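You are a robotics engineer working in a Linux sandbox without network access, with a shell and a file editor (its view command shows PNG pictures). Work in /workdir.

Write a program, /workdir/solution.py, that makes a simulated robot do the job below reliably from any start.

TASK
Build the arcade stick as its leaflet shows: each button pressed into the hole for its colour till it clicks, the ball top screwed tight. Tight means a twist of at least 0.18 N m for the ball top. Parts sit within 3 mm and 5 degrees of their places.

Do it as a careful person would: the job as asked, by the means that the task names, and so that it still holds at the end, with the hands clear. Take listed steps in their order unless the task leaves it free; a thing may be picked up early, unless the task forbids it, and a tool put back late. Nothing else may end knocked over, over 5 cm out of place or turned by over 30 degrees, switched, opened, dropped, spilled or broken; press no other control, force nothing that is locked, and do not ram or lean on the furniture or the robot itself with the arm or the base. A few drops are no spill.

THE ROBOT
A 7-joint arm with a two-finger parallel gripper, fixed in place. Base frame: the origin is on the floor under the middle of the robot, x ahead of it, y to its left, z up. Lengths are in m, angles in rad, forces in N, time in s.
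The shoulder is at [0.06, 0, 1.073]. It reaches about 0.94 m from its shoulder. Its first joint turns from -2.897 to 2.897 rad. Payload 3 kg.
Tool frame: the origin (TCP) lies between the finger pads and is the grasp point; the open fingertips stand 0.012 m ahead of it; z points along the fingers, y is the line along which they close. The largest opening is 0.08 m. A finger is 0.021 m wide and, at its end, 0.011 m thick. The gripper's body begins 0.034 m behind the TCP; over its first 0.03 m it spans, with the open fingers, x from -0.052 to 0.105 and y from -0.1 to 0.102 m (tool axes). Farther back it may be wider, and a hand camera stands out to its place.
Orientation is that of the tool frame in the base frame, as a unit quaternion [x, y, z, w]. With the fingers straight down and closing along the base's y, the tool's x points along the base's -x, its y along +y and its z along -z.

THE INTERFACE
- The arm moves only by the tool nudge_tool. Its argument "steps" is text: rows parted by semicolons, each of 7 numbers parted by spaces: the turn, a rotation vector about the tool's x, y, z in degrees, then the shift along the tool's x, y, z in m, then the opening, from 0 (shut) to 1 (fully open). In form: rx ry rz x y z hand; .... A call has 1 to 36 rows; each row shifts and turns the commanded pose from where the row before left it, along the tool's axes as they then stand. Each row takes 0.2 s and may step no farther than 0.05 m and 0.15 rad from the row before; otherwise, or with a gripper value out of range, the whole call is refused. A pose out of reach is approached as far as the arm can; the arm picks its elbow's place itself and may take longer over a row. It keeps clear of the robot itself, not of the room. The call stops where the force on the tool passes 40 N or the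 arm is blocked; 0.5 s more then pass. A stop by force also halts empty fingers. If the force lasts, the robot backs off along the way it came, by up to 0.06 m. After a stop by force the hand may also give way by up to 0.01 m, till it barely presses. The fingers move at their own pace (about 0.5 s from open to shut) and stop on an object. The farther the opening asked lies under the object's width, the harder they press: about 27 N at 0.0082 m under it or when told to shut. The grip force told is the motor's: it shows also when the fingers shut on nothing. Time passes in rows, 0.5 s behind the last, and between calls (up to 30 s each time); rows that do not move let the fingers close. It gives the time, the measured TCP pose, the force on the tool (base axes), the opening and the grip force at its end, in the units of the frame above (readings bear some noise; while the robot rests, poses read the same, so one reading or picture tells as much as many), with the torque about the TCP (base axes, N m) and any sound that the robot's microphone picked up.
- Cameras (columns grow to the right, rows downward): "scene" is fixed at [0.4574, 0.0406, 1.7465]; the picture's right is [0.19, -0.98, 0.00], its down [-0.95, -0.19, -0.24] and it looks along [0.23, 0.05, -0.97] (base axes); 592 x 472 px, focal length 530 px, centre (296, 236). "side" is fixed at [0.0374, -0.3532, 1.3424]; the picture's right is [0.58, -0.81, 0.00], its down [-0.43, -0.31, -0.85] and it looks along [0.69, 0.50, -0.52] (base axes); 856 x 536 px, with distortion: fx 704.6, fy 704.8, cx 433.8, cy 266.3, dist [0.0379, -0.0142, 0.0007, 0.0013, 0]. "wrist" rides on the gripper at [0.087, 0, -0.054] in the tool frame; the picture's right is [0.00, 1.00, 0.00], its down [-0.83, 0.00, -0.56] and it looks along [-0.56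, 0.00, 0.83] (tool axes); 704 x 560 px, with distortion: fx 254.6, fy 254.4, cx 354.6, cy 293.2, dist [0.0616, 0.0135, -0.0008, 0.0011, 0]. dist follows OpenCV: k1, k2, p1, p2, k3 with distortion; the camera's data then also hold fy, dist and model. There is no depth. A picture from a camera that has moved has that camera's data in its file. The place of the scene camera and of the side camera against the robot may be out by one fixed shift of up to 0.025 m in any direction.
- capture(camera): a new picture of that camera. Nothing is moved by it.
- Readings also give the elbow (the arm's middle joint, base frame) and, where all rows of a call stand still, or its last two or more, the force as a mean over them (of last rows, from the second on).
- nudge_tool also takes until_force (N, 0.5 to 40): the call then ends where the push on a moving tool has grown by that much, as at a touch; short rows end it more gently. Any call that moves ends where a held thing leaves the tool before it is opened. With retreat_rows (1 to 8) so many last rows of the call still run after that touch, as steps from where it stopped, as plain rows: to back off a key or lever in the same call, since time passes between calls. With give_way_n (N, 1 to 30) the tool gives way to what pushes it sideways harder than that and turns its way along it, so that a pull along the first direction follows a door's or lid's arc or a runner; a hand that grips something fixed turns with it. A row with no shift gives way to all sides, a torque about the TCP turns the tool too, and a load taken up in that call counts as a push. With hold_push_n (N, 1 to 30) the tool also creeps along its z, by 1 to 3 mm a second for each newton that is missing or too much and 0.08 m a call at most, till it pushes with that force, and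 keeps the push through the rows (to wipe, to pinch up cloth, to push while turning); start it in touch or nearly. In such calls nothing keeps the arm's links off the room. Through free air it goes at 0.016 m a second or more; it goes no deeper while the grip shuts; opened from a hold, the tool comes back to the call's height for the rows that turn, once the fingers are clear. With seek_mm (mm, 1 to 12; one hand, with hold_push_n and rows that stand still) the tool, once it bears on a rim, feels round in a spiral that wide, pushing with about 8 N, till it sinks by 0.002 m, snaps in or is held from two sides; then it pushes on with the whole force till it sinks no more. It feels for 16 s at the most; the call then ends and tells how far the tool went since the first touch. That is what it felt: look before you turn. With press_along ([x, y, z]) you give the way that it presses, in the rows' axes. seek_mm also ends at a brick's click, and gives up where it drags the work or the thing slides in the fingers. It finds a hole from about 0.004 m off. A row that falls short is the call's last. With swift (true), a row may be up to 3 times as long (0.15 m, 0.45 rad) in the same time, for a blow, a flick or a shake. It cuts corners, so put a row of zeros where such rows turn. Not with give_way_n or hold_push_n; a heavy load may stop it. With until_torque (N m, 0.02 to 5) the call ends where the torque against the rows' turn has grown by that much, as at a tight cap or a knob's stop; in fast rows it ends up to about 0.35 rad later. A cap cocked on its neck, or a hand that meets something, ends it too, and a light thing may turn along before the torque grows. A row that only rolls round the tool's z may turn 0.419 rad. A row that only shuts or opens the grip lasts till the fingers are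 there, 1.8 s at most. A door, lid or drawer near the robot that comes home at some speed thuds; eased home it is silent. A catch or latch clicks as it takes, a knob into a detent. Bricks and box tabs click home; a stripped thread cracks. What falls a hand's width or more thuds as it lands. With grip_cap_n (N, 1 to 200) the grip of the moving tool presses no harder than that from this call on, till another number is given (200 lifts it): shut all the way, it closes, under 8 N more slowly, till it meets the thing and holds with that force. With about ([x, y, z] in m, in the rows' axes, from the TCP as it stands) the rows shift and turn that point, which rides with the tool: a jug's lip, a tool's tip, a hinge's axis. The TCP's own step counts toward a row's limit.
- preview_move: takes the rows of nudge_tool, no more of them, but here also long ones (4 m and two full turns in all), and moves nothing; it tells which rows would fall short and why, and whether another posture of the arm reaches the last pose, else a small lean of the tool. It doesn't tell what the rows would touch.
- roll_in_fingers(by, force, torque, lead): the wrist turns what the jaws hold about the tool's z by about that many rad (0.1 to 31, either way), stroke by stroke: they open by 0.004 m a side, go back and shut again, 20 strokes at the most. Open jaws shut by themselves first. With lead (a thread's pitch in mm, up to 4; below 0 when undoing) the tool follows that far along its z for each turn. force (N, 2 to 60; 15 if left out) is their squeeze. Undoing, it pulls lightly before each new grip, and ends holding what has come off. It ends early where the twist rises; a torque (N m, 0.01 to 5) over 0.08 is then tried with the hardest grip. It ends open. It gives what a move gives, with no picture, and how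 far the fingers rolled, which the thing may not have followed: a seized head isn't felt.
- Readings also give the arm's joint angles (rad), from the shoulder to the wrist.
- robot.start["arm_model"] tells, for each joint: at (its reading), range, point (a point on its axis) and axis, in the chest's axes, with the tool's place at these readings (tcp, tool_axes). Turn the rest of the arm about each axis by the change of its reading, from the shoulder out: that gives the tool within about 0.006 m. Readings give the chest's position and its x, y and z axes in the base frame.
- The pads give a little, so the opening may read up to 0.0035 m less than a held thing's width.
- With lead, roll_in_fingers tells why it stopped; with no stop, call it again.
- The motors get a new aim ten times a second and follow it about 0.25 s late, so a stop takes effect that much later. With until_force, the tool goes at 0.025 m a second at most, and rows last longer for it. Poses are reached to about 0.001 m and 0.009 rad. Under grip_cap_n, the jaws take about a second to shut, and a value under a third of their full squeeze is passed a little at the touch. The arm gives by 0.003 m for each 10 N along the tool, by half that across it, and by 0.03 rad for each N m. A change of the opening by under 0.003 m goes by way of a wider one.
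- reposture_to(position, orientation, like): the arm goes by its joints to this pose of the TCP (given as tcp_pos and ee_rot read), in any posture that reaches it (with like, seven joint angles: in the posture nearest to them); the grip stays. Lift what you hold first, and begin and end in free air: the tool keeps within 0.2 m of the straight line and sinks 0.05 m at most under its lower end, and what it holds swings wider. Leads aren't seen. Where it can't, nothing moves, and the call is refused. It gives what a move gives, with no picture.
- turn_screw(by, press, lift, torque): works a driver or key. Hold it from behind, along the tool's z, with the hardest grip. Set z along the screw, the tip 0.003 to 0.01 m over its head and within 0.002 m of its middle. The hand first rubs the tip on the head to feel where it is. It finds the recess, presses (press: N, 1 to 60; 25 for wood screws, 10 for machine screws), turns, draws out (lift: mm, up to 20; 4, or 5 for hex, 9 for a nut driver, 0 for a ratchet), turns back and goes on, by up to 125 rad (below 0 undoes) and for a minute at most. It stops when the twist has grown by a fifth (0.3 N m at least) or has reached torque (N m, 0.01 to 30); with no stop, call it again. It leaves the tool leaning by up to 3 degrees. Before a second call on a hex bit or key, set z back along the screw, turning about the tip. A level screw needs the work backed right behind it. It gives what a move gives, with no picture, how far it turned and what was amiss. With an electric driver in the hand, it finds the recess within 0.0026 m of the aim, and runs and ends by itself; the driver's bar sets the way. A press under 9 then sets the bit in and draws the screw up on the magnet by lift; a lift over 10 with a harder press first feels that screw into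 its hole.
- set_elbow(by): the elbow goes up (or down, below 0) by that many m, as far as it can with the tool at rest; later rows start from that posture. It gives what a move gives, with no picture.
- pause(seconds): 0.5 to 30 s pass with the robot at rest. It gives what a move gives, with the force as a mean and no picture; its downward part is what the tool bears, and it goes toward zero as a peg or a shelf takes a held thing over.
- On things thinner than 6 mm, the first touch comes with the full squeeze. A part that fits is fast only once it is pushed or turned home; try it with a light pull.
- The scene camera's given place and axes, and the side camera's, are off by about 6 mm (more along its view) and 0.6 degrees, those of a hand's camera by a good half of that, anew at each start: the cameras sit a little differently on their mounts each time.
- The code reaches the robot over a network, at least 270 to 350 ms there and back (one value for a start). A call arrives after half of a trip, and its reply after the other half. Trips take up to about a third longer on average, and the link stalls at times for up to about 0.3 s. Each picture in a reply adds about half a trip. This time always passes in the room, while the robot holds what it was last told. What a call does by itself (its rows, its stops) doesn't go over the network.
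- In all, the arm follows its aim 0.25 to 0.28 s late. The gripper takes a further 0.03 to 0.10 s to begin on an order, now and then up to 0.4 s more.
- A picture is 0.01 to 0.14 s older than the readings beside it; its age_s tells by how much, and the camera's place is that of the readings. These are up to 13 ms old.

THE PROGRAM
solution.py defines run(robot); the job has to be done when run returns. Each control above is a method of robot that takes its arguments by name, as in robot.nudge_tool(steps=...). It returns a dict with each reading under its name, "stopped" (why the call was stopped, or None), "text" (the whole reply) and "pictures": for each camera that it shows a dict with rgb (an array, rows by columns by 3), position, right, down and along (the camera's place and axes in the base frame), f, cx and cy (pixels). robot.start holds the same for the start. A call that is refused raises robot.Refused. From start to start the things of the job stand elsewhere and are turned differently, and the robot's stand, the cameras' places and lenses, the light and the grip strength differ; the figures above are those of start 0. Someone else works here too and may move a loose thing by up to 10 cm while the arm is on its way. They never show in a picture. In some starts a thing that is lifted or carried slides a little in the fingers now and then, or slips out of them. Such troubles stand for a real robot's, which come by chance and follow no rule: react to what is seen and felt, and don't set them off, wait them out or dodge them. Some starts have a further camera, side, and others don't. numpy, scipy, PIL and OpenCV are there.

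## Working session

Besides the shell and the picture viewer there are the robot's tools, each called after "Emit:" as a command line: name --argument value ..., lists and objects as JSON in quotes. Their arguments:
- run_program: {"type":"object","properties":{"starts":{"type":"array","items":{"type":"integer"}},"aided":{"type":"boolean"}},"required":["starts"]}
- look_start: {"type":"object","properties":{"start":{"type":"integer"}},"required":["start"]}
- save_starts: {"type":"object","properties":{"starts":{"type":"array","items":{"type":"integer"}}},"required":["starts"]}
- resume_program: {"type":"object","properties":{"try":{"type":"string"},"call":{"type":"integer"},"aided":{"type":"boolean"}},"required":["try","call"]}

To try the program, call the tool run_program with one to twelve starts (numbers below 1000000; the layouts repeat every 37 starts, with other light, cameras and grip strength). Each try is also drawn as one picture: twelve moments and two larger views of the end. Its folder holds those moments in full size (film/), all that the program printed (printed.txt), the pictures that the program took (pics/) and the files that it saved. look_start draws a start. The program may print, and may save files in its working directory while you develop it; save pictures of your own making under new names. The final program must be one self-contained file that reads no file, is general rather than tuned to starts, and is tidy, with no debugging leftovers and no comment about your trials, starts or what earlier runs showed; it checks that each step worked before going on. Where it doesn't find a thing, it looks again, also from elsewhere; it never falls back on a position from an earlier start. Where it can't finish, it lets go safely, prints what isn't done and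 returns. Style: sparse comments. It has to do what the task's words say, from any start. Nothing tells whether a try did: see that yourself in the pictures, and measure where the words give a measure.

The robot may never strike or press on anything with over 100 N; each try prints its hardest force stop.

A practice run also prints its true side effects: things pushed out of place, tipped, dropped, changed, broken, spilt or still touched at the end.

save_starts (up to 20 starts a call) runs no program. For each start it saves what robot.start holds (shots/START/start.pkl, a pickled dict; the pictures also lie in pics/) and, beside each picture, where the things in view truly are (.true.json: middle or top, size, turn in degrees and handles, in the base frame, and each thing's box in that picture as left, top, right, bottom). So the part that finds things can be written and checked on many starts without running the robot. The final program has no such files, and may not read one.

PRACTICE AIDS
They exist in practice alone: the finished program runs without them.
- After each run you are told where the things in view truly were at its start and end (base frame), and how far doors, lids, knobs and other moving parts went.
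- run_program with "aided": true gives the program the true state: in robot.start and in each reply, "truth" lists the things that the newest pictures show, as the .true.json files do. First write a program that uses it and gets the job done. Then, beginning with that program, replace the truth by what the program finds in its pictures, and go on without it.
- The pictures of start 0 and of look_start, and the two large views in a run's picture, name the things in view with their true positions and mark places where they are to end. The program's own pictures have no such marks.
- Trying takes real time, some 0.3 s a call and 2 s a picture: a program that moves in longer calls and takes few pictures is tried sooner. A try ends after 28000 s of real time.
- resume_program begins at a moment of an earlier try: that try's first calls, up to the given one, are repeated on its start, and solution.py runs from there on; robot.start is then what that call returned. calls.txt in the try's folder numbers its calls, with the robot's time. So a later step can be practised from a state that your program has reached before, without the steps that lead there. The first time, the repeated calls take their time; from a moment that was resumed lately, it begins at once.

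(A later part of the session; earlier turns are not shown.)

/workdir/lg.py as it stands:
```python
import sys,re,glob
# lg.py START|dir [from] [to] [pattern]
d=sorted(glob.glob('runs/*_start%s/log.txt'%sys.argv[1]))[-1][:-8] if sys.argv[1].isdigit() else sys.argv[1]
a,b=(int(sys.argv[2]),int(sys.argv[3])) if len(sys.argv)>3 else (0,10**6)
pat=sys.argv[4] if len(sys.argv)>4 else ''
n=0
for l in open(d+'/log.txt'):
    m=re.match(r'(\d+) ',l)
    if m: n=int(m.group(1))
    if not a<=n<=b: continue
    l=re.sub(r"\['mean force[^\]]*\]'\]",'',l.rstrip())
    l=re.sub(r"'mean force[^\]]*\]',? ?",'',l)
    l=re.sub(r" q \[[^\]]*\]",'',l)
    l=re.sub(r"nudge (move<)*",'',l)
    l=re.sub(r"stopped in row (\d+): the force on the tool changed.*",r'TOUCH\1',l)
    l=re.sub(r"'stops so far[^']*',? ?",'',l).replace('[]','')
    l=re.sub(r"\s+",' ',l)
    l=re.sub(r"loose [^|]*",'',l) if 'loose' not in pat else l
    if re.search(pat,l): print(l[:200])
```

Emit:
run_program --starts '[370,372,373,376,377,379,380,382,383,385,386,388]' --aided true

```text
start 370: the program ran to its end; ended at 1063 s after 265 calls; force stops 0; side effects: none; picture: runs/044_start370/film.png
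truly, at the start (base frame, m): arcade stick case middle [0.562, -0.096, 0.786], turned -53.0 degrees; shaft sleeve middle [0.57, 0.194, 0.754], turned -110.0 degrees; dust washer middle [0.814, 0.008, 0.763], turned -141.0 degrees; arcade button middle [0.649, 0.067, 0.753], turned -121.0 degrees; arcade button middle [0.734, 0.172, 0.753], turned -131.0 degrees; arcade button middle [0.861, -0.074, 0.753], turned -81.0 degrees; arcade button middle [0.77, 0.266, 0.753], turned 176.0 degrees; arcade button middle [0.803, 0.17, 0.753], turned -137.0 degrees; arcade button middle [0.707, 0.118, 0.753], turned 83.0 degrees; arcade button middle [0.912, 0.138, 0.753], turned -89.0 degrees; arcade button middle [0.655, 0.196, 0.753], turned 33.0 degrees; small start button middle [0.928, 0.002, 0.753], turned 171.0 degrees; ball top middle [0.802, -0.116, 0.756], turned 39.0 degrees; memory stick middle [0.401, -0.233, 0.769], turned -135.0 degrees; thumb nut middle [0.315, -0.145, 0.762], turned -135.0 degrees; memory stick middle [0.365, -0.268, 0.769], turned -135.0 degrees
truly, at the end (base frame, m): arcade stick case middle [0.561, -0.096, 0.786], turned -53.0 degrees; shaft sleeve middle [0.504, -0.033, 0.808], turned -110.0 degrees; dust washer middle [0.504, -0.034, 0.795], turned -141.0 degrees; arcade button middle [0.567, -0.094, 0.789], turned -121.0 degrees; arcade button middle [0.602, -0.191, 0.789], turned -131.0 degrees; arcade button middle [0.62, -0.141, 0.789], turned -81.0 degrees; arcade button middle [0.563, -0.13, 0.789], turned 152.0 degrees; arcade button middle [0.532, -0.112, 0.789], turned -136.0 degrees; arcade button middle [0.637, -0.174, 0.789], turned 32.0 degrees; arcade button middle [0.585, -0.159, 0.789], turned -127.0 degrees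; arcade button middle [0.599, -0.112, 0.789], turned -15.0 degrees; small start button middle [0.595, -0.031, 0.789], turned 171.0 degrees; ball top middle [0.504, -0.033, 0.838], turned 144.0 degrees; thumb nut middle [0.315, -0.145, 0.762], turned -135.0 degrees; memory stick middle [0.401, -0.233, 0.769], turned -135.0 degrees; thumb nut middle [0.289, -0.17, 0.762], turned -135.0 degrees
The arcade stick is built.
calls 265 pics 69 simt 1062.6 cpu 199

start 372: the program ran to its end; ended at 1253 s after 311 calls; force stops 1, the hardest at 40 N; side effects: none; picture: runs/044_start372/film.png
truly, at the start (base frame, m): arcade stick case middle [0.422, 0.338, 0.786], turned -90.0 degrees; shaft sleeve middle [0.488, 0.646, 0.754], turned 125.0 degrees; dust washer middle [0.608, 0.594, 0.763], turned -83.0 degrees; arcade button middle [0.351, 0.555, 0.753], turned 44.0 degrees; arcade button middle [0.477, 0.578, 0.753], turned 111.0 degrees; arcade button middle [0.414, 0.593, 0.753], turned -53.0 degrees; arcade button middle [0.286, 0.628, 0.753], turned 115.0 degrees; arcade button middle [0.403, 0.715, 0.753], turned 95.0 degrees; arcade button middle [0.623, 0.34, 0.753], turned 132.0 degrees; arcade button middle [0.287, 0.309, 0.753], turned 10.0 degrees; arcade button middle [0.475, 0.723, 0.753], turned 172.0 degrees; small start button middle [0.34, 0.717, 0.753], turned 58.0 degrees; ball top middle [0.563, 0.374, 0.756], turned -94.0 degrees; memory stick middle [0.448, 0.119, 0.769], turned -90.0 degrees; memory stick middle [0.448, 0.069, 0.769], turned -90.0 degrees; thumb nut middle [0.325, 0.12, 0.762], turned -90.0 degrees
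truly, at the end (base frame, m): arcade stick case middle [0.422, 0.338, 0.786], turned -90.0 degrees; shaft sleeve middle [0.414, 0.423, 0.808], turned 121.0 degrees; dust washer middle [0.415, 0.424, 0.795], turned 155.0 degrees; arcade button middle [0.402, 0.274, 0.789], turned 44.0 degrees; arcade button middle [0.441, 0.303, 0.789], turned 59.0 degrees; arcade button middle [0.441, 0.267, 0.789], turned -21.0 degrees; arcade button middle [0.402, 0.31, 0.789], turned 124.0 degrees; arcade button middle [0.389, 0.343, 0.789], turned 42.0 degrees; arcade button middle [0.435, 0.231, 0.789], turned 164.0 degrees; arcade button middle [0.428, 0.336, 0.789], turned 11.0 degrees; arcade button middle [0.396, 0.238, 0.789], turned 146.0 degrees; small start button middle [0.488, 0.37, 0.789], turned 45.0 degrees; ball top middle [0.414, 0.423, 0.838], turned 54.0 degrees; peg stand middle [0.607, 0.599, 0.753], turned -83.0 degrees; memory stick middle [0.448, 0.119, 0.769], turned -90.0 degrees; thumb nut middle [0.325, 0.12, 0.762], turned -90.0 degrees
again@246: the part slipped
The arcade stick is built.
calls 311 pics 89 simt 1252.4 cpu 250

start 373: the program ran to its end; ended at 1216 s after 298 calls; force stops 0; side effects: none; picture: runs/044_start373/film.png
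truly, at the start (base frame, m): arcade stick case middle [0.486, 0.129, 0.786], turned -89.0 degrees; shaft sleeve middle [0.672, 0.204, 0.754], turned 65.0 degrees; dust washer middle [0.668, 0.385, 0.763], turned -90.0 degrees; arcade button middle [0.765, 0.319, 0.753], turned 10.0 degrees; arcade button middle [0.505, 0.374, 0.753], turned -103.0 degrees; arcade button middle [0.641, 0.254, 0.753], turned -108.0 degrees; arcade button middle [0.444, 0.477, 0.753], turned 87.0 degrees; arcade button middle [0.764, 0.422, 0.753], turned -14.0 degrees; arcade button middle [0.417, 0.348, 0.753], turned 4.0 degrees; arcade button middle [0.414, 0.411, 0.753], turned -153.0 degrees; arcade button middle [0.533, 0.493, 0.753], turned -11.0 degrees; small start button middle [0.519, 0.317, 0.753], turned -143.0 degrees; ball top middle [0.71, 0.536, 0.756], turned 62.0 degrees
truly, at the end (base frame, m): arcade stick case middle [0.486, 0.129, 0.786], turned -89.0 degrees; shaft sleeve middle [0.477, 0.214, 0.808], turned 64.0 degrees; dust washer middle [0.477, 0.213, 0.795], turned -90.0 degrees; arcade button middle [0.492, 0.127, 0.789], turned 10.0 degrees; arcade button middle [0.507, 0.094, 0.789], turned -172.0 degrees; arcade button middle [0.507, 0.058, 0.789], turned -41.0 degrees; arcade button middle [0.468, 0.1, 0.789], turned 86.0 degrees; arcade button middle [0.453, 0.133, 0.789], turned -53.0 degrees; arcade button middle [0.502, 0.022, 0.789], turned 4.0 degrees; arcade button middle [0.468, 0.064, 0.789], turned -152.0 degrees; arcade button middle [0.463, 0.028, 0.789], turned -12.0 degrees; small start button middle [0.551, 0.162, 0.789], turned -144.0 degrees; ball top middle [0.476, 0.214, 0.838], turned -166.0 degrees; peg stand middle [0.668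, 0.39, 0.753], turned -90.0 degrees; thumb nut middle [0.425, -0.08, 0.762], turned -90.0 degrees; memory stick middle [0.548, -0.081, 0.769], turned -90.0 degrees
The arcade stick is built.
calls 298 pics 76 simt 1215.5 cpu 230

start 376: the program ran to its end; ended at 1165 s after 290 calls; force stops 0; side effects: none; picture: runs/044_start376/film.png
truly, at the start (base frame, m): arcade stick case middle [0.391, 0.271, 0.786], turned -89.0 degrees; shaft sleeve middle [0.43, 0.547, 0.754], turned -110.0 degrees; dust washer middle [0.541, 0.497, 0.763], turned -90.0 degrees; arcade button middle [0.32, 0.478, 0.753], turned 65.0 degrees; arcade button middle [0.393, 0.673, 0.753], turned -56.0 degrees; arcade button middle [0.628, 0.444, 0.753], turned -134.0 degrees; arcade button middle [0.455, 0.615, 0.753], turned 71.0 degrees; arcade button middle [0.369, 0.583, 0.753], turned 70.0 degrees; arcade button middle [0.653, 0.609, 0.753], turned -13.0 degrees; arcade button middle [0.428, 0.49, 0.753], turned -91.0 degrees; arcade button middle [0.59, 0.241, 0.753], turned -18.0 degrees; small start button middle [0.655, 0.314, 0.753], turned -160.0 degrees; ball top middle [0.568, 0.645, 0.756], turned -73.0 degrees; peg stand middle [0.541, 0.502, 0.753], turned -90.0 degrees
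truly, at the end (base frame, m): arcade stick case middle [0.391, 0.271, 0.786], turned -89.0 degrees; shaft sleeve middle [0.381, 0.356, 0.808], turned -110.0 degrees; dust washer middle [0.381, 0.356, 0.795], turned -90.0 degrees; arcade button middle [0.373, 0.206, 0.789], turned 65.0 degrees; arcade button middle [0.368, 0.17, 0.789], turned -18.0 degrees; arcade button middle [0.412, 0.2, 0.789], turned -171.0 degrees; arcade button middle [0.407, 0.164, 0.789], turned 71.0 degrees; arcade button middle [0.358, 0.276, 0.789], turned -19.0 degrees; arcade button middle [0.372, 0.242, 0.789], turned 116.0 degrees; arcade button middle [0.397, 0.269, 0.789], turned -91.0 degrees; arcade button middle [0.411, 0.236, 0.789], turned 5.0 degrees; small start button middle [0.456, 0.305, 0.789], turned -160.0 degrees; ball top middle [0.381, 0.356, 0.838], turned 31.0 degrees; peg stand middle [0.541, 0.502, 0.753], turned -90.0 degrees; thumb nut middle [0.325, 0.02, 0.762], turned -90.0 degrees; memory stick middle [0.448, 0.019, 0.769], turned -90.0 degrees
The arcade stick is built.
calls 290 pics 73 simt 1164.3 cpu 225

start 377: the program ran to its end; ended at 2093 s after 429 calls; force stops 0; side effects: none; picture: runs/044_start377/film.png
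truly, at the start (base frame, m): arcade stick case middle [0.385, 0.361, 0.786], turned -48.0 degrees; shaft sleeve middle [0.437, 0.583, 0.754], turned -78.0 degrees; dust washer middle [0.342, 0.674, 0.763], turned -45.0 degrees; arcade button middle [0.091, 0.582, 0.753], turned -20.0 degrees; arcade button middle [0.306, 0.574, 0.753], turned -21.0 degrees; arcade button middle [0.315, 0.834, 0.753], turned 132.0 degrees; arcade button middle [0.222, 0.522, 0.753], turned 37.0 degrees; arcade button middle [0.174, 0.726, 0.753], turned -92.0 degrees; arcade button middle [0.413, 0.7, 0.753], turned -8.0 degrees; arcade button middle [0.257, 0.646, 0.753], turned 144.0 degrees; arcade button middle [0.491, 0.533, 0.753], turned 104.0 degrees; small start button middle [0.118, 0.535, 0.753], turned 40.0 degrees; ball top middle [0.195, 0.59, 0.756], turned 111.0 degrees; thumb nut middle [0.499, 0.173, 0.762], turned -45.0 degrees; thumb nut middle [0.524, 0.148, 0.762], turned -45.0 degrees; thumb nut middle [0.549, 0.122, 0.762], turned -45.0 degrees
truly, at the end (base frame, m): arcade stick case middle [0.385, 0.361, 0.786], turned -48.0 degrees; shaft sleeve middle [0.437, 0.583, 0.754], turned -78.0 degrees; dust washer middle [0.342, 0.674, 0.763], turned -45.0 degrees; arcade button middle [0.091, 0.582, 0.753], turned -20.0 degrees; arcade button middle [0.306, 0.574, 0.753], turned -21.0 degrees; arcade button middle [0.318, 0.849, 0.753], turned 123.0 degrees; arcade button middle [0.468, 0.291, 0.789], turned 37.0 degrees; arcade button middle [0.448, 0.321, 0.789], turned -91.0 degrees; arcade button middle [0.413, 0.7, 0.753], turned -8.0 degrees; arcade button middle [0.391, 0.363, 0.789], turned 144.0 degrees; arcade button middle [0.424, 0.348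, 0.789], turned 25.0 degrees; small start button middle [0.413, 0.429, 0.789], turned 39.0 degrees; ball top middle [0.195, 0.59, 0.756], turned 110.0 degrees; memory stick middle [0.586, 0.259, 0.769], turned -45.0 degrees; thumb nut middle [0.499, 0.173, 0.762], turned -45.0 degrees; memory stick middle [0.622, 0.224, 0.769], turned -45.0 degrees
again@134: something is in the way
again@162: the fingers missed the part
again@185: something is in the way
again@227: the part is out of reach
LEANT@265 ['the forearm leant on something, up to 43 N']
LEANT@266 ['the forearm leant on something, up to 6 N']
again@277: the part is out of reach
again@308: the part is out of reach
again@339: the part is out of reach
again@370: the part is out of reach
again@402: the part is out of reach
again@428: the part is out of reach
Stopped: too many setbacks for practice.
Not done: purple button, yellow button, teal button, orange button, sleeve, washer, ball
calls 429 pics 133 simt 2093.1 cpu 932

start 379: the program ran to its end; ended at 1162 s after 287 calls; force stops 0; side effects: none; picture: runs/044_start379/film.png
truly, at the start (base frame, m): arcade stick case middle [0.429, 0.206, 0.786], turned -88.0 degrees; shaft sleeve middle [0.675, 0.454, 0.754], turned 1.0 degrees; dust washer middle [0.608, 0.44, 0.763], turned -92.0 degrees; arcade button middle [0.395, 0.605, 0.753], turned -138.0 degrees; arcade button middle [0.432, 0.483, 0.753], turned 141.0 degrees; arcade button middle [0.701, 0.403, 0.753], turned 153.0 degrees; arcade button middle [0.345, 0.45, 0.753], turned -51.0 degrees; arcade button middle [0.403, 0.546, 0.753], turned -82.0 degrees; arcade button middle [0.54, 0.425, 0.753], turned -84.0 degrees; arcade button middle [0.599, 0.604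, 0.753], turned -64.0 degrees; arcade button middle [0.524, 0.511, 0.753], turned 163.0 degrees; small start button middle [0.373, 0.395, 0.753], turned -7.0 degrees; ball top middle [0.605, 0.24, 0.756], turned -138.0 degrees; memory stick middle [0.498, -0.031, 0.769], turned -90.0 degrees; memory stick middle [0.498, -0.081, 0.769], turned -90.0 degrees; thumb nut middle [0.375, -0.03, 0.762], turned -90.0 degrees
truly, at the end (base frame, m): arcade stick case middle [0.429, 0.206, 0.786], turned -88.0 degrees; shaft sleeve middle [0.418, 0.291, 0.808], turned -1.0 degrees; dust washer middle [0.418, 0.29, 0.795], turned -92.0 degrees; arcade button middle [0.411, 0.141, 0.789], turned -108.0 degrees; arcade button middle [0.45, 0.171, 0.789], turned 60.0 degrees; arcade button middle [0.451, 0.135, 0.789], turned 100.0 degrees; arcade button middle [0.41, 0.177, 0.789], turned -49.0 degrees; arcade button middle [0.395, 0.21, 0.789], turned -127.0 degrees; arcade button middle [0.446, 0.099, 0.789], turned 172.0 degrees; arcade button middle [0.435, 0.204, 0.789], turned -63.0 degrees; arcade button middle [0.407, 0.105, 0.789], turned 178.0 degrees; small start button middle [0.494, 0.24, 0.789], turned -13.0 degrees; ball top middle [0.418, 0.291, 0.838], turned -34.0 degrees; peg stand middle [0.609, 0.445, 0.753], turned -92.0 degrees; memory stick middle [0.498, -0.031, 0.769], turned -90.0 degrees; memory stick middle [0.498, -0.081, 0.769], turned -90.0 degrees
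The arcade stick is built.
calls 287 pics 74 simt 1161.4 cpu 223

start 380: the program ran to its end; ended at 1451 s after 358 calls; force stops 1, the hardest at 40 N; side effects: none; picture: runs/044_start380/film.png
truly, at the start (base frame, m): arcade stick case middle [0.48, 0.249, 0.786], turned -94.0 degrees; shaft sleeve middle [0.74, 0.489, 0.754], turned -125.0 degrees; dust washer middle [0.661, 0.512, 0.763], turned -95.0 degrees; arcade button middle [0.532, 0.499, 0.753], turned 177.0 degrees; arcade button middle [0.461, 0.493, 0.753], turned 128.0 degrees; arcade button middle [0.58, 0.558, 0.753], turned 19.0 degrees; arcade button middle [0.482, 0.559, 0.753], turned 15.0 degrees; arcade button middle [0.548, 0.635, 0.753], turned -45.0 degrees; arcade button middle [0.744, 0.359, 0.753], turned 0.0 degrees; arcade button middle [0.384, 0.51, 0.753], turned 40.0 degrees; arcade button middle [0.749, 0.549, 0.753], turned -170.0 degrees; small start button middle [0.68, 0.223, 0.753], turned 87.0 degrees; ball top middle [0.56, 0.584, 0.757], turned -119.0 degrees; memory stick middle [0.548, 0.019, 0.769], turned -90.0 degrees; memory stick middle [0.548, -0.031, 0.769], turned -90.0 degrees; graphics card middle [0.671, -0.078, 0.805], turned -90.0 degrees
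truly, at the end (base frame, m): arcade stick case middle [0.479, 0.249, 0.786], turned -93.0 degrees; shaft sleeve middle [0.476, 0.335, 0.808], turned -125.0 degrees; dust washer middle [0.476, 0.336, 0.795], turned -95.0 degrees; arcade button middle [0.485, 0.247, 0.789], turned 177.0 degrees; arcade button middle [0.497, 0.213, 0.789], turned 33.0 degrees; arcade button middle [0.495, 0.177, 0.789], turned -10.0 degrees; arcade button middle [0.459, 0.222, 0.789], turned -10.0 degrees; arcade button middle [0.447, 0.256, 0.789], turned -127.0 degrees; arcade button middle [0.487, 0.141, 0.789], turned -65.0 degrees; arcade button middle [0.457, 0.186, 0.789], turned 36.0 degrees; arcade button middle [0.449, 0.15, 0.789], turned 98.0 degrees; small start button middle [0.547, 0.277, 0.789], turned 87.0 degrees; ball top middle [0.476, 0.334, 0.838], turned 114.0 degrees; peg stand middle [0.662, 0.517, 0.753], turned -95.0 degrees; thumb nut middle [0.425, 0.02, 0.762], turned -90.0 degrees; memory stick middle [0.548, 0.019, 0.769], turned -90.0 degrees
again@295: the thread does not take
The arcade stick is built.
calls 358 pics 103 simt 1450.9 cpu 285

start 382: the program ran to its end; ended at 98 s after 50 calls; force stops 0; side effects: none; picture: runs/044_start382/film.png
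truly, at the start (base frame, m): arcade stick case middle [0.353, 0.386, 0.786], turned -42.0 degrees; shaft sleeve middle [0.178, 0.66, 0.754], turned -77.0 degrees; dust washer middle [0.253, 0.716, 0.763], turned -45.0 degrees; arcade button middle [0.084, 0.621, 0.753], turned 134.0 degrees; arcade button middle [0.158, 0.464, 0.753], turned 134.0 degrees; arcade button middle [0.158, 0.551, 0.753], turned 177.0 degrees; arcade button middle [0.0, 0.619, 0.753], turned 55.0 degrees; arcade button middle [0.071, 0.493, 0.753], turned -67.0 degrees; arcade button middle [0.492, 0.499, 0.753], turned -165.0 degrees; arcade button middle [0.024, 0.557, 0.753], turned 147.0 degrees; arcade button middle [0.134, 0.797, 0.753], turned 136.0 degrees; small start button middle [0.126, 0.402, 0.753], turned -173.0 degrees; ball top middle [0.107, 0.703, 0.756], turned -170.0 degrees
truly, at the end (base frame, m): arcade stick case middle [0.353, 0.386, 0.786], turned -42.0 degrees; shaft sleeve middle [0.178, 0.66, 0.754], turned -77.0 degrees; dust washer middle [0.253, 0.716, 0.763], turned -45.0 degrees; arcade button middle [0.084, 0.621, 0.753], turned 134.0 degrees; arcade button middle [0.158, 0.464, 0.753], turned 134.0 degrees; arcade button middle [0.158, 0.551, 0.753], turned 177.0 degrees; arcade button middle [0.0, 0.619, 0.753], turned 55.0 degrees; arcade button middle [0.071, 0.493, 0.753], turned -67.0 degrees; arcade button middle [0.492, 0.499, 0.753], turned -165.0 degrees; arcade button middle [0.024, 0.557, 0.753], turned 147.0 degrees; arcade button middle [0.134, 0.797, 0.753], turned 136.0 degrees; small start button middle [0.126, 0.402, 0.753], turned -173.0 degrees; ball top middle [0.107, 0.703, 0.756], turned -170.0 degrees
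Stopped: no start part can be found.
Not done: start button, teal button, orange button, purple button, yellow button, purple button, yellow button, teal button, orange button, sleeve, washer, ball
calls 41 pics 12 simt 97.4 cpu 68

start 383: the program ran to its end; ended at 1263 s after 304 calls; force stops 2, the hardest at 40 N; side effects: none; picture: runs/044_start383/film.png
truly, at the start (base frame, m): arcade stick case middle [0.479, 0.179, 0.786], turned 12.0 degrees; shaft sleeve middle [0.543, 0.488, 0.754], turned -159.0 degrees; dust washer middle [0.62, 0.435, 0.763], turned -90.0 degrees; arcade button middle [0.618, 0.595, 0.753], turned 99.0 degrees; arcade button middle [0.496, 0.51, 0.753], turned -23.0 degrees; arcade button middle [0.552, 0.58, 0.753], turned 125.0 degrees; arcade button middle [0.413, 0.484, 0.753], turned 12.0 degrees; arcade button middle [0.343, 0.539, 0.753], turned 153.0 degrees; arcade button middle [0.679, 0.581, 0.753], turned -94.0 degrees; arcade button middle [0.41, 0.56, 0.753], turned -57.0 degrees; arcade button middle [0.433, 0.388, 0.753], turned -78.0 degrees; small start button middle [0.532, 0.403, 0.753], turned 49.0 degrees; ball top middle [0.486, 0.593, 0.756], turned -112.0 degrees; thumb nut middle [0.375, -0.03, 0.762], turned -90.0 degrees; memory stick middle [0.498, -0.031, 0.769], turned -90.0 degrees; peg stand middle [0.62, 0.44, 0.753], turned -90.0 degrees
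truly, at the end (base frame, m): arcade stick case middle [0.478, 0.179, 0.786], turned 12.0 degrees; shaft sleeve middle [0.396, 0.154, 0.808], turned -157.0 degrees; dust washer middle [0.396, 0.154, 0.795], turned -89.0 degrees; arcade button middle [0.545, 0.174, 0.789], turned 161.0 degrees; arcade button middle [0.581, 0.175, 0.789], turned -23.0 degrees; arcade button middle [0.479, 0.146, 0.789], turned 125.0 degrees; arcade button middle [0.58, 0.215, 0.789], turned 12.0 degrees; arcade button middle [0.543, 0.214, 0.789], turned 101.0 degrees; arcade button middle [0.509, 0.167, 0.789], turned -69.0 degrees; arcade button middle [0.478, 0.186, 0.789], turned -57.0 degrees; arcade button middle [0.508, 0.206, 0.789], turned -109.0 degrees; small start button middle [0.433, 0.237, 0.789], turned 49.0 degrees; ball top middle [0.396, 0.154, 0.838], turned -90.0 degrees; thumb nut middle [0.375, -0.03, 0.762], turned -90.0 degrees; memory stick middle [0.498, -0.031, 0.769], turned -90.0 degrees; thumb nut middle [0.375, -0.066, 0.762], turned -90.0 degrees
The arcade stick is built.
calls 304 pics 79 simt 1262.4 cpu 270

start 385: the program ran to its end; ended at 1638 s after 403 calls; force stops 3, the hardest at 40 N; side effects: none; picture: runs/044_start385/film.png
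truly, at the start (base frame, m): arcade stick case middle [0.442, 0.122, 0.786], turned -92.0 degrees; shaft sleeve middle [0.455, 0.335, 0.754], turned -176.0 degrees; dust washer middle [0.575, 0.4, 0.763], turned -96.0 degrees; arcade button middle [0.311, 0.436, 0.753], turned 175.0 degrees; arcade button middle [0.273, 0.549, 0.753], turned -175.0 degrees; arcade button middle [0.609, 0.268, 0.753], turned 92.0 degrees; arcade button middle [0.478, 0.428, 0.753], turned 56.0 degrees; arcade button middle [0.443, 0.492, 0.753], turned -1.0 degrees; arcade button middle [0.298, 0.362, 0.753], turned 123.0 degrees; arcade button middle [0.365, 0.469, 0.753], turned -179.0 degrees; arcade button middle [0.36, 0.344, 0.753], turned 34.0 degrees; small start button middle [0.416, 0.308, 0.753], turned 14.0 degrees; ball top middle [0.479, 0.489, 0.756], turned -10.0 degrees; memory stick middle [0.448, -0.081, 0.769], turned -90.0 degrees; memory stick middle [0.448, -0.131, 0.769], turned -90.0 degrees; thumb nut middle [0.325, -0.08, 0.762], turned -90.0 degrees
truly, at the end (base frame, m): arcade stick case middle [0.441, 0.122, 0.786], turned -91.0 degrees; shaft sleeve middle [0.435, 0.207, 0.808], turned -177.0 degrees; dust washer middle [0.435, 0.206, 0.795], turned -96.0 degrees; arcade button middle [0.42, 0.058, 0.789], turned 175.0 degrees; arcade button middle [0.413, 0.022, 0.789], turned -145.0 degrees; arcade button middle [0.408, 0.128, 0.789], turned 91.0 degrees; arcade button middle [0.452, 0.014, 0.789], turned -80.0 degrees; arcade button middle [0.459, 0.05, 0.789], turned -53.0 degrees; arcade button middle [0.421, 0.094, 0.789], turned 122.0 degrees; arcade button middle [0.447, 0.12, 0.789], turned -178.0 degrees; arcade button middle [0.46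, 0.086, 0.789], turned 35.0 degrees; small start button middle [0.507, 0.152, 0.789], turned 13.0 degrees; ball top middle [0.435, 0.207, 0.838], turned -54.0 degrees; peg stand middle [0.576, 0.405, 0.753], turned -96.0 degrees; memory stick middle [0.448, -0.081, 0.769], turned -90.0 degrees; leaflet middle [0.768, 0.259, 0.873], turned -87.0 degrees
The arcade stick is built.
calls 403 pics 107 simt 1637.5 cpu 328

start 386: the program ran to its end; ended at 1612 s after 377 calls; force stops 1, the hardest at 40 N; side effects: none; picture: runs/044_start386/film.png
truly, at the start (base frame, m): arcade stick case middle [0.389, 0.212, 0.786], turned 85.0 degrees; shaft sleeve middle [0.457, 0.58, 0.754], turned 152.0 degrees; dust washer middle [0.627, 0.435, 0.763], turned -92.0 degrees; arcade button middle [0.394, 0.594, 0.753], turned 4.0 degrees; arcade button middle [0.394, 0.455, 0.753], turned 34.0 degrees; arcade button middle [0.586, 0.25, 0.753], turned -47.0 degrees; arcade button middle [0.575, 0.626, 0.753], turned -138.0 degrees; arcade button middle [0.661, 0.623, 0.753], turned 132.0 degrees; arcade button middle [0.333, 0.471, 0.753], turned 143.0 degrees; arcade button middle [0.294, 0.575, 0.753], turned 53.0 degrees; arcade button middle [0.491, 0.474, 0.753], turned 105.0 degrees; small start button middle [0.53, 0.36, 0.753], turned -104.0 degrees; ball top middle [0.495, 0.652, 0.756], turned -93.0 degrees
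truly, at the end (base frame, m): arcade stick case middle [0.388, 0.211, 0.786], turned 86.0 degrees; shaft sleeve middle [0.389, 0.126, 0.808], turned 145.0 degrees; dust washer middle [0.39, 0.126, 0.795], turned -77.0 degrees; arcade button middle [0.412, 0.273, 0.789], turned 6.0 degrees; arcade button middle [0.371, 0.248, 0.789], turned -51.0 degrees; arcade button middle [0.373, 0.283, 0.789], turned -12.0 degrees; arcade button middle [0.409, 0.238, 0.789], turned 145.0 degrees; arcade button middle [0.42, 0.203, 0.789], turned 180.0 degrees; arcade button middle [0.382, 0.319, 0.789], turned 143.0 degrees; arcade button middle [0.382, 0.213, 0.789], turned 54.0 degrees; arcade button middle [0.421, 0.309, 0.789], turned 106.0 degrees; small start button middle [0.32, 0.184, 0.789], turned -101.0 degrees; ball top middle [0.389, 0.125, 0.838], turned -73.0 degrees; memory stick middle [0.448, 0.019, 0.769], turned -90.0 degrees; thumb nut middle [0.325, 0.02, 0.762], turned -90.0 degrees; thumb nut middle [0.325, -0.016, 0.762], turned -90.0 degrees
again@150: the fingers missed the part
again@178: the fingers met something
The arcade stick is built.
calls 377 pics 110 simt 1611.8 cpu 402

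start 388: the program ran to its end; ended at 1134 s after 293 calls; force stops 1, the hardest at 40 N; side effects: none; picture: runs/044_start388/film.png
truly, at the start (base frame, m): arcade stick case middle [0.397, 0.365, 0.786], turned -35.0 degrees; shaft sleeve middle [0.536, 0.514, 0.754], turned -112.0 degrees; dust washer middle [0.3, 0.703, 0.763], turned -47.0 degrees; arcade button middle [0.107, 0.663, 0.753], turned -163.0 degrees; arcade button middle [0.27, 0.554, 0.753], turned -14.0 degrees; arcade button middle [0.261, 0.638, 0.753], turned -176.0 degrees; arcade button middle [0.151, 0.595, 0.753], turned -154.0 degrees; arcade button middle [0.202, 0.669, 0.753], turned 4.0 degrees; arcade button middle [0.171, 0.731, 0.753], turned -109.0 degrees; arcade button middle [0.08, 0.555, 0.753], turned 144.0 degrees; arcade button middle [0.189, 0.514, 0.753], turned -176.0 degrees; small start button middle [0.283, 0.823, 0.753], turned 86.0 degrees; ball top middle [0.455, 0.617, 0.756], turned 151.0 degrees; thumb nut middle [0.499, 0.173, 0.762], turned -45.0 degrees; thumb nut middle [0.524, 0.148, 0.762], turned -45.0 degrees; thumb nut middle [0.549, 0.122, 0.762], turned -45.0 degrees
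truly, at the end (base frame, m): arcade stick case middle [0.397, 0.365, 0.786], turned -35.0 degrees; shaft sleeve middle [0.323, 0.408, 0.808], turned -113.0 degrees; dust washer middle [0.323, 0.407, 0.795], turned -47.0 degrees; arcade button middle [0.438, 0.312, 0.789], turned 157.0 degrees; arcade button middle [0.437, 0.361, 0.789], turned -119.0 degrees; arcade button middle [0.466, 0.34, 0.789], turned 139.0 degrees; arcade button middle [0.492, 0.314, 0.789], turned 157.0 degrees; arcade button middle [0.373, 0.341, 0.789], turned 41.0 degrees; arcade button middle [0.409, 0.333, 0.789], turned -106.0 degrees; arcade button middle [0.402, 0.369, 0.789], turned 145.0 degrees; arcade button middle [0.464, 0.286, 0.789], turned 180.0 degrees; small start button middle [0.409, 0.437, 0.789], turned -87.0 degrees; ball top middle [0.323, 0.408, 0.838], turned -106.0 degrees; thumb nut middle [0.499, 0.173, 0.762], turned -45.0 degrees; memory stick middle [0.586, 0.259, 0.769], turned -45.0 degrees; peg stand middle [0.297, 0.707, 0.753], turned -47.0 degrees
The arcade stick is built.
calls 293 pics 73 simt 1133.2 cpu 205
```

```bash
cd /workdir && ls && wc -l src/*.py && diff -rq src src_v1; python lg.py 382 0 60 | cut -c1-220
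```

```text
__pycache__
ba.py
bt.py
build.py
cal.pkl
clean_v1.py
d1.py
d10.py
d11.py
d12.py
d13.py
d14.py
d15.py
d16.pkl
d16.py
d17.py
d18.py
d19.py
d2.py
d20.py
d21.py
d21b.py
d22.py
d23.py
d24.py
d25.py
d26.py
d27.py
d28.py
d3.py
d4.py
d5.py
d6.py
d7.py
d8.py
d9.py
e1.py
e2.py
ed.py
ev.py
fin.py
fq.py
fr.py
fy.py
fz.py
lg.py
log.txt
m1.py
m2.py
m3.py
m4.py
m5.py
m6.py
m7.py
m8.py
mont.py
ortho.py
p1.py
p2.py
p3.py
p4.py
pics
q.py
q2.py
q3.py
q4.py
rp.py
runs
shots
show.py
sm.py
solution.py
src
src_030
src_033
src_034
src_037
src_v1
st.py
start0
t1.py
t2.py
t3.py
t4.py
t5.py
tl.py
tr.py
v
xlib.py
   906 src/a_see.py
   183 src/b_arm.py
   795 src/c_job.py
    89 src/dbg.py
    18 src/exp.py
    34 src/exp2.py
    20 src/exp3.py
     1 src/oracle.py
  2046 total
Files src/dbg.py and src_v1/dbg.py differ
1 swing_to<find_case t2 rows 19 [-109.1 389.8 1106.4] F [-1.5, -0.1, -0.8] Mz -0.01 w80.2 ["out of reach, approached as far as the arm can: row 4 (row 4: the arm would meet the robot's body; short by 
2 swing_to<find_case t4 rows 15 [-109.2 389.7 1106.4] F [0.1, 0.1, 0.7] Mz 0.01 w80.2 ["out of reach, approached as far as the arm can: row 1 (row 1: the arm would meet the robot's body; short by 0.02
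3 set_e swing_to<find_case<build t5 rows 1 [-109.2 389.7 1106.4] F [-1.1, -0.1, -0.3] Mz 0.01 w80.2 ['out of reach, approached as far as the arm can: row 1']
4 swing_to<find_case t7 rows 12 [-109.2 389.7 1106.4] F [0.4, 0.4, 0.4] Mz 0.02 w80.2 ["out of reach, approached as far as the arm can: row 1 (row 1: the arm would meet the robot's body; short by 0.02
5 LOOK #0 ['find_case', 'build'] cpu1
6 calibrate<build t10 rows 18 [-109.2 389.7 1106.4] F [1.0, -0.1, -0.4] Mz 0.0 w80.2 ["out of reach, approached as far as the arm can: row 1 (row 1: the arm would meet the robot's body; short by 0.03 
7 LOOK #1 ['calibrate', 'build'] cpu2
8 calibrate<build t12 rows 19 [-109.2 389.7 1106.4] F [0.2, -0.8, 0.1] Mz 0.02 w80.2 ["out of reach, approached as far as the arm can: row 1 (row 1: the arm would meet the robot's body; short by 0.029
9 LOOK #2 ['calibrate', 'build'] cpu3
10 calibrate<build t15 rows 19 [-109.2 389.7 1106.4] F [0.4, -0.4, -0.1] Mz 0.0 w80.2 ["out of reach, approached as far as the arm can: row 1 (row 1: the arm would meet the robot's body; short by 0.02
11 LOOK #3 ['calibrate', 'build'] cpu4
12 calibrate<build t18 rows 23 [-109.2 389.7 1106.4] F [-0.5, -0.4, -0.2] Mz -0.01 w80.2 ["out of reach, approached as far as the arm can: row 1 (row 1: the arm would meet the robot's body; short by 0
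13 LOOK #4 ['calibrate', 'build'] cpu6
14 calibrate<build t20 rows 36 [-109.2 389.7 1106.4] F [0.2, -0.2, -0.2] Mz 0.01 w80.2 ["out of reach, approached as far as the arm can: row 1 (row 1: the arm would meet the robot's body; short by 0.0
15 LOOK #5 ['calibrate', 'build'] cpu7
16 calibrate<build t23 rows 36 [-109.2 389.7 1106.4] F [-0.1, -0.3, 0.8] Mz 0.01 w80.2 ["out of reach, approached as far as the arm can: row 1 (row 1: the arm would meet the robot's body; short by 0.0
17 LOOK #6 ['calibrate', 'build'] cpu8
18 calibrate<build t26 rows 23 [-109.2 389.7 1106.4] F [-0.4, 0.6, 0.0] Mz -0.01 w80.2 ["out of reach, approached as far as the arm can: row 1 (row 1: the arm would meet the robot's body; short by 0.0
19 LOOK #7 ['calibrate', 'build'] cpu9
20 survey<build t29 rows 4 [-107.7 388.8 1047.8] F [-0.9, -0.4, -0.6] Mz -0.01 w80.2 
21 swing_to<survey t30 rows 26 [-101.8 390.5 1048.9] F [1.0, 0.2, -0.5] Mz -0.04 w80.2 ["out of reach, approached as far as the arm can: row 1 (row 1: the arm would meet the robot's body; short by 0.0
22 swing_to<survey t32 rows 24 [-101.9 390.5 1048.9] F [-0.1, 0.1, 0.5] Mz 0.02 w80.2 ["out of reach, approached as far as the arm can: row 1 (row 1: the arm would meet the robot's body; short by 0.03
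23 set_e swing_to<survey<build t33 rows 1 [-101.9 390.5 1048.9] F [-0.3, 0.1, 0.6] Mz -0.05 w80.2 ['out of reach, approached as far as the arm can: row 1']
24 swing_to<survey t34 rows 21 [-101.9 390.5 1048.9] F [0.4, -0.3, 0.2] Mz 0.02 w80.2 ["out of reach, approached as far as the arm can: row 1 (row 1: the arm would meet the robot's body; short by 0.02
25 LOOK #8 ['survey', 'build'] cpu10
26 swing_to<survey t36 rows 20 [-101.9 390.5 1048.9] F [0.1, 0.9, 0.3] Mz -0.01 w80.2 ["out of reach, approached as far as the arm can: row 1 (row 1: the arm would meet the robot's body; short by 0.02
27 swing_to<survey t37 rows 19 [-101.9 390.5 1048.9] F [-0.8, 0.6, 0.0] Mz 0.0 w80.2 ["out of reach, approached as far as the arm can: row 1 (row 1: the arm would meet the robot's body; short by 0.029
28 set_e swing_to<survey<build t38 rows 1 [-101.9 390.5 1048.9] F [0.6, 0.0, -1.1] Mz 0.0 w80.2 ['out of reach, approached as far as the arm can: row 1']
29 swing_to<survey t40 rows 16 [-101.9 390.5 1048.9] F [0.6, -0.5, 0.7] Mz 0.0 w80.2 ["out of reach, approached as far as the arm can: row 1 (row 1: the arm would meet the robot's body; short by 0.031
30 LOOK #9 ['survey', 'build'] cpu10
31 swing_to<survey t42 rows 14 [-101.9 390.5 1048.9] F [0.3, 0.0, 0.0] Mz 0.02 w80.2 ["out of reach, approached as far as the arm can: row 1 (row 1: the arm would meet the robot's body; short by 0.023
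32 swing_to<survey t43 rows 13 [-101.9 390.5 1048.9] F [-1.3, -0.9, 0.0] Mz -0.01 w80.2 ["out of reach, approached as far as the arm can: row 1 (row 1: the arm would meet the robot's body; short by 0.
33 set_e swing_to<survey<build t44 rows 1 [-101.9 390.5 1048.9] F [-0.1, -0.8, -0.4] Mz -0.01 w80.2 ['out of reach, approached as far as the arm can: row 1']
34 swing_to<survey t46 rows 13 [-101.9 390.5 1048.9] F [0.9, 0.9, -1.2] Mz -0.05 w80.2 ["out of reach, approached as far as the arm can: row 1 (row 1: the arm would meet the robot's body; short by 0.0
35 LOOK #10 ['survey', 'build'] cpu10
36 survey<build t47 rows 18 [-101.9 390.5 1048.9] F [-0.3, 0.0, -0.3] Mz -0.01 w80.2 ["out of reach, approached as far as the arm can: row 1 (row 1: the arm would meet the robot's body; short by 0.028
37 LOOK #11 ['survey', 'build'] cpu11
 NOPLAN [101.2 569.8 968.4] 150
 NOPLAN [253.4 703.8 968.4] 150
 NOPLAN [199.5 376. 968.4] 150
 NOPLAN [371.3 564.8 968.4] 150
 NOPLAN [167.9 806.1 968.4] 150
 NOPLAN [ 383.3 432.4 1048.4] 1
38 rise<regroup t63 rows 3 [-101.9 390.5 1048.9] F [1.0, -0.8, 0.0] Mz 0.03 w80.2 
39 regroup<pick t64 rows 33 [-101.9 390.5 1048.9] F [0.1, -0.2, 0.0] Mz -0.01 w80.2 ["out of reach, approached as far as the arm can: row 1 (row 1: the arm would meet the robot's body; short by 0.029 
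40 set_e regroup<pick<pick_upright t66 rows 1 [-101.9 390.5 1048.9] F [0.1, 0.5, -0.5] Mz -0.01 w80.2 ['out of reach, approached as far as the arm can: row 1']
 NOPLAN [124. 404.7 948.4] 150
 NOPLAN [124. 404.7 948.4] 150
 NOPLAN [124. 404.7 948.4] 150
 NOPLAN [ 96.7 566.9 948.4] 150
 NOPLAN [276.3 416.9 948.4] 150
 NOPLAN [289.8 711.3 948.4] 150
 NOPLAN [442. 551.2 948.4] 150
 NOPLAN [379.3 300.5 948.4] 150
 NOPLAN [145.3 772.4 948.4] 150
 NOPLAN [-36.7 604.8 948.4] 150
 NOPLAN [121.4 394.9 948.4] 150
 NOPLAN [452.1 710.1 948.4] 150
 NOPLAN [ 80.4 566.6 938.4] 150
 NOPLAN [241.8 418.7 938.4] 150
 NOPLAN [241.8 711.8 938.4] 150
 NOPLAN [417.1 565.2 938.4] 150
 NOPLAN [366.3 311.8 938.4] 150
 NOPLAN [346.2 783.5 938.4] 150
 NOPLAN [ 80.1 720.3 938.4] 150
 NOPLAN [251. 565.2 938.4] 150
 NOPLAN [472.2 430.4 938.4] 150
 NOPLAN [475.7 680.6 938.4] 150
 NOPLAN [101.2 569.8 968.4] 150
 NOPLAN [321.9 403.2 968.4] 150
 NOPLAN [284.3 719.9 968.4] 150
 NOPLAN [596.1 388.9 968.4] 150
 NOPLAN [575.3 125.1 968.4] 150
 NOPLAN [472.2 595.3 968.4] 150
 NOPLAN [387.4 222.8 968.4] 150
 NOPLAN [765. 286.1 968.4] 150
 NOPLAN [139.2 788. 968.4] 150
 NOPLAN [146.8 378.6 968.4] 150
 NOPLAN [613.2 -6.3 968.4] 150
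41 rise<withdraw t97 rows 3 [-101.9 390.5 1048.9] F [1.5, -0.7, 0.8] Mz 0.0 w80.2 
```

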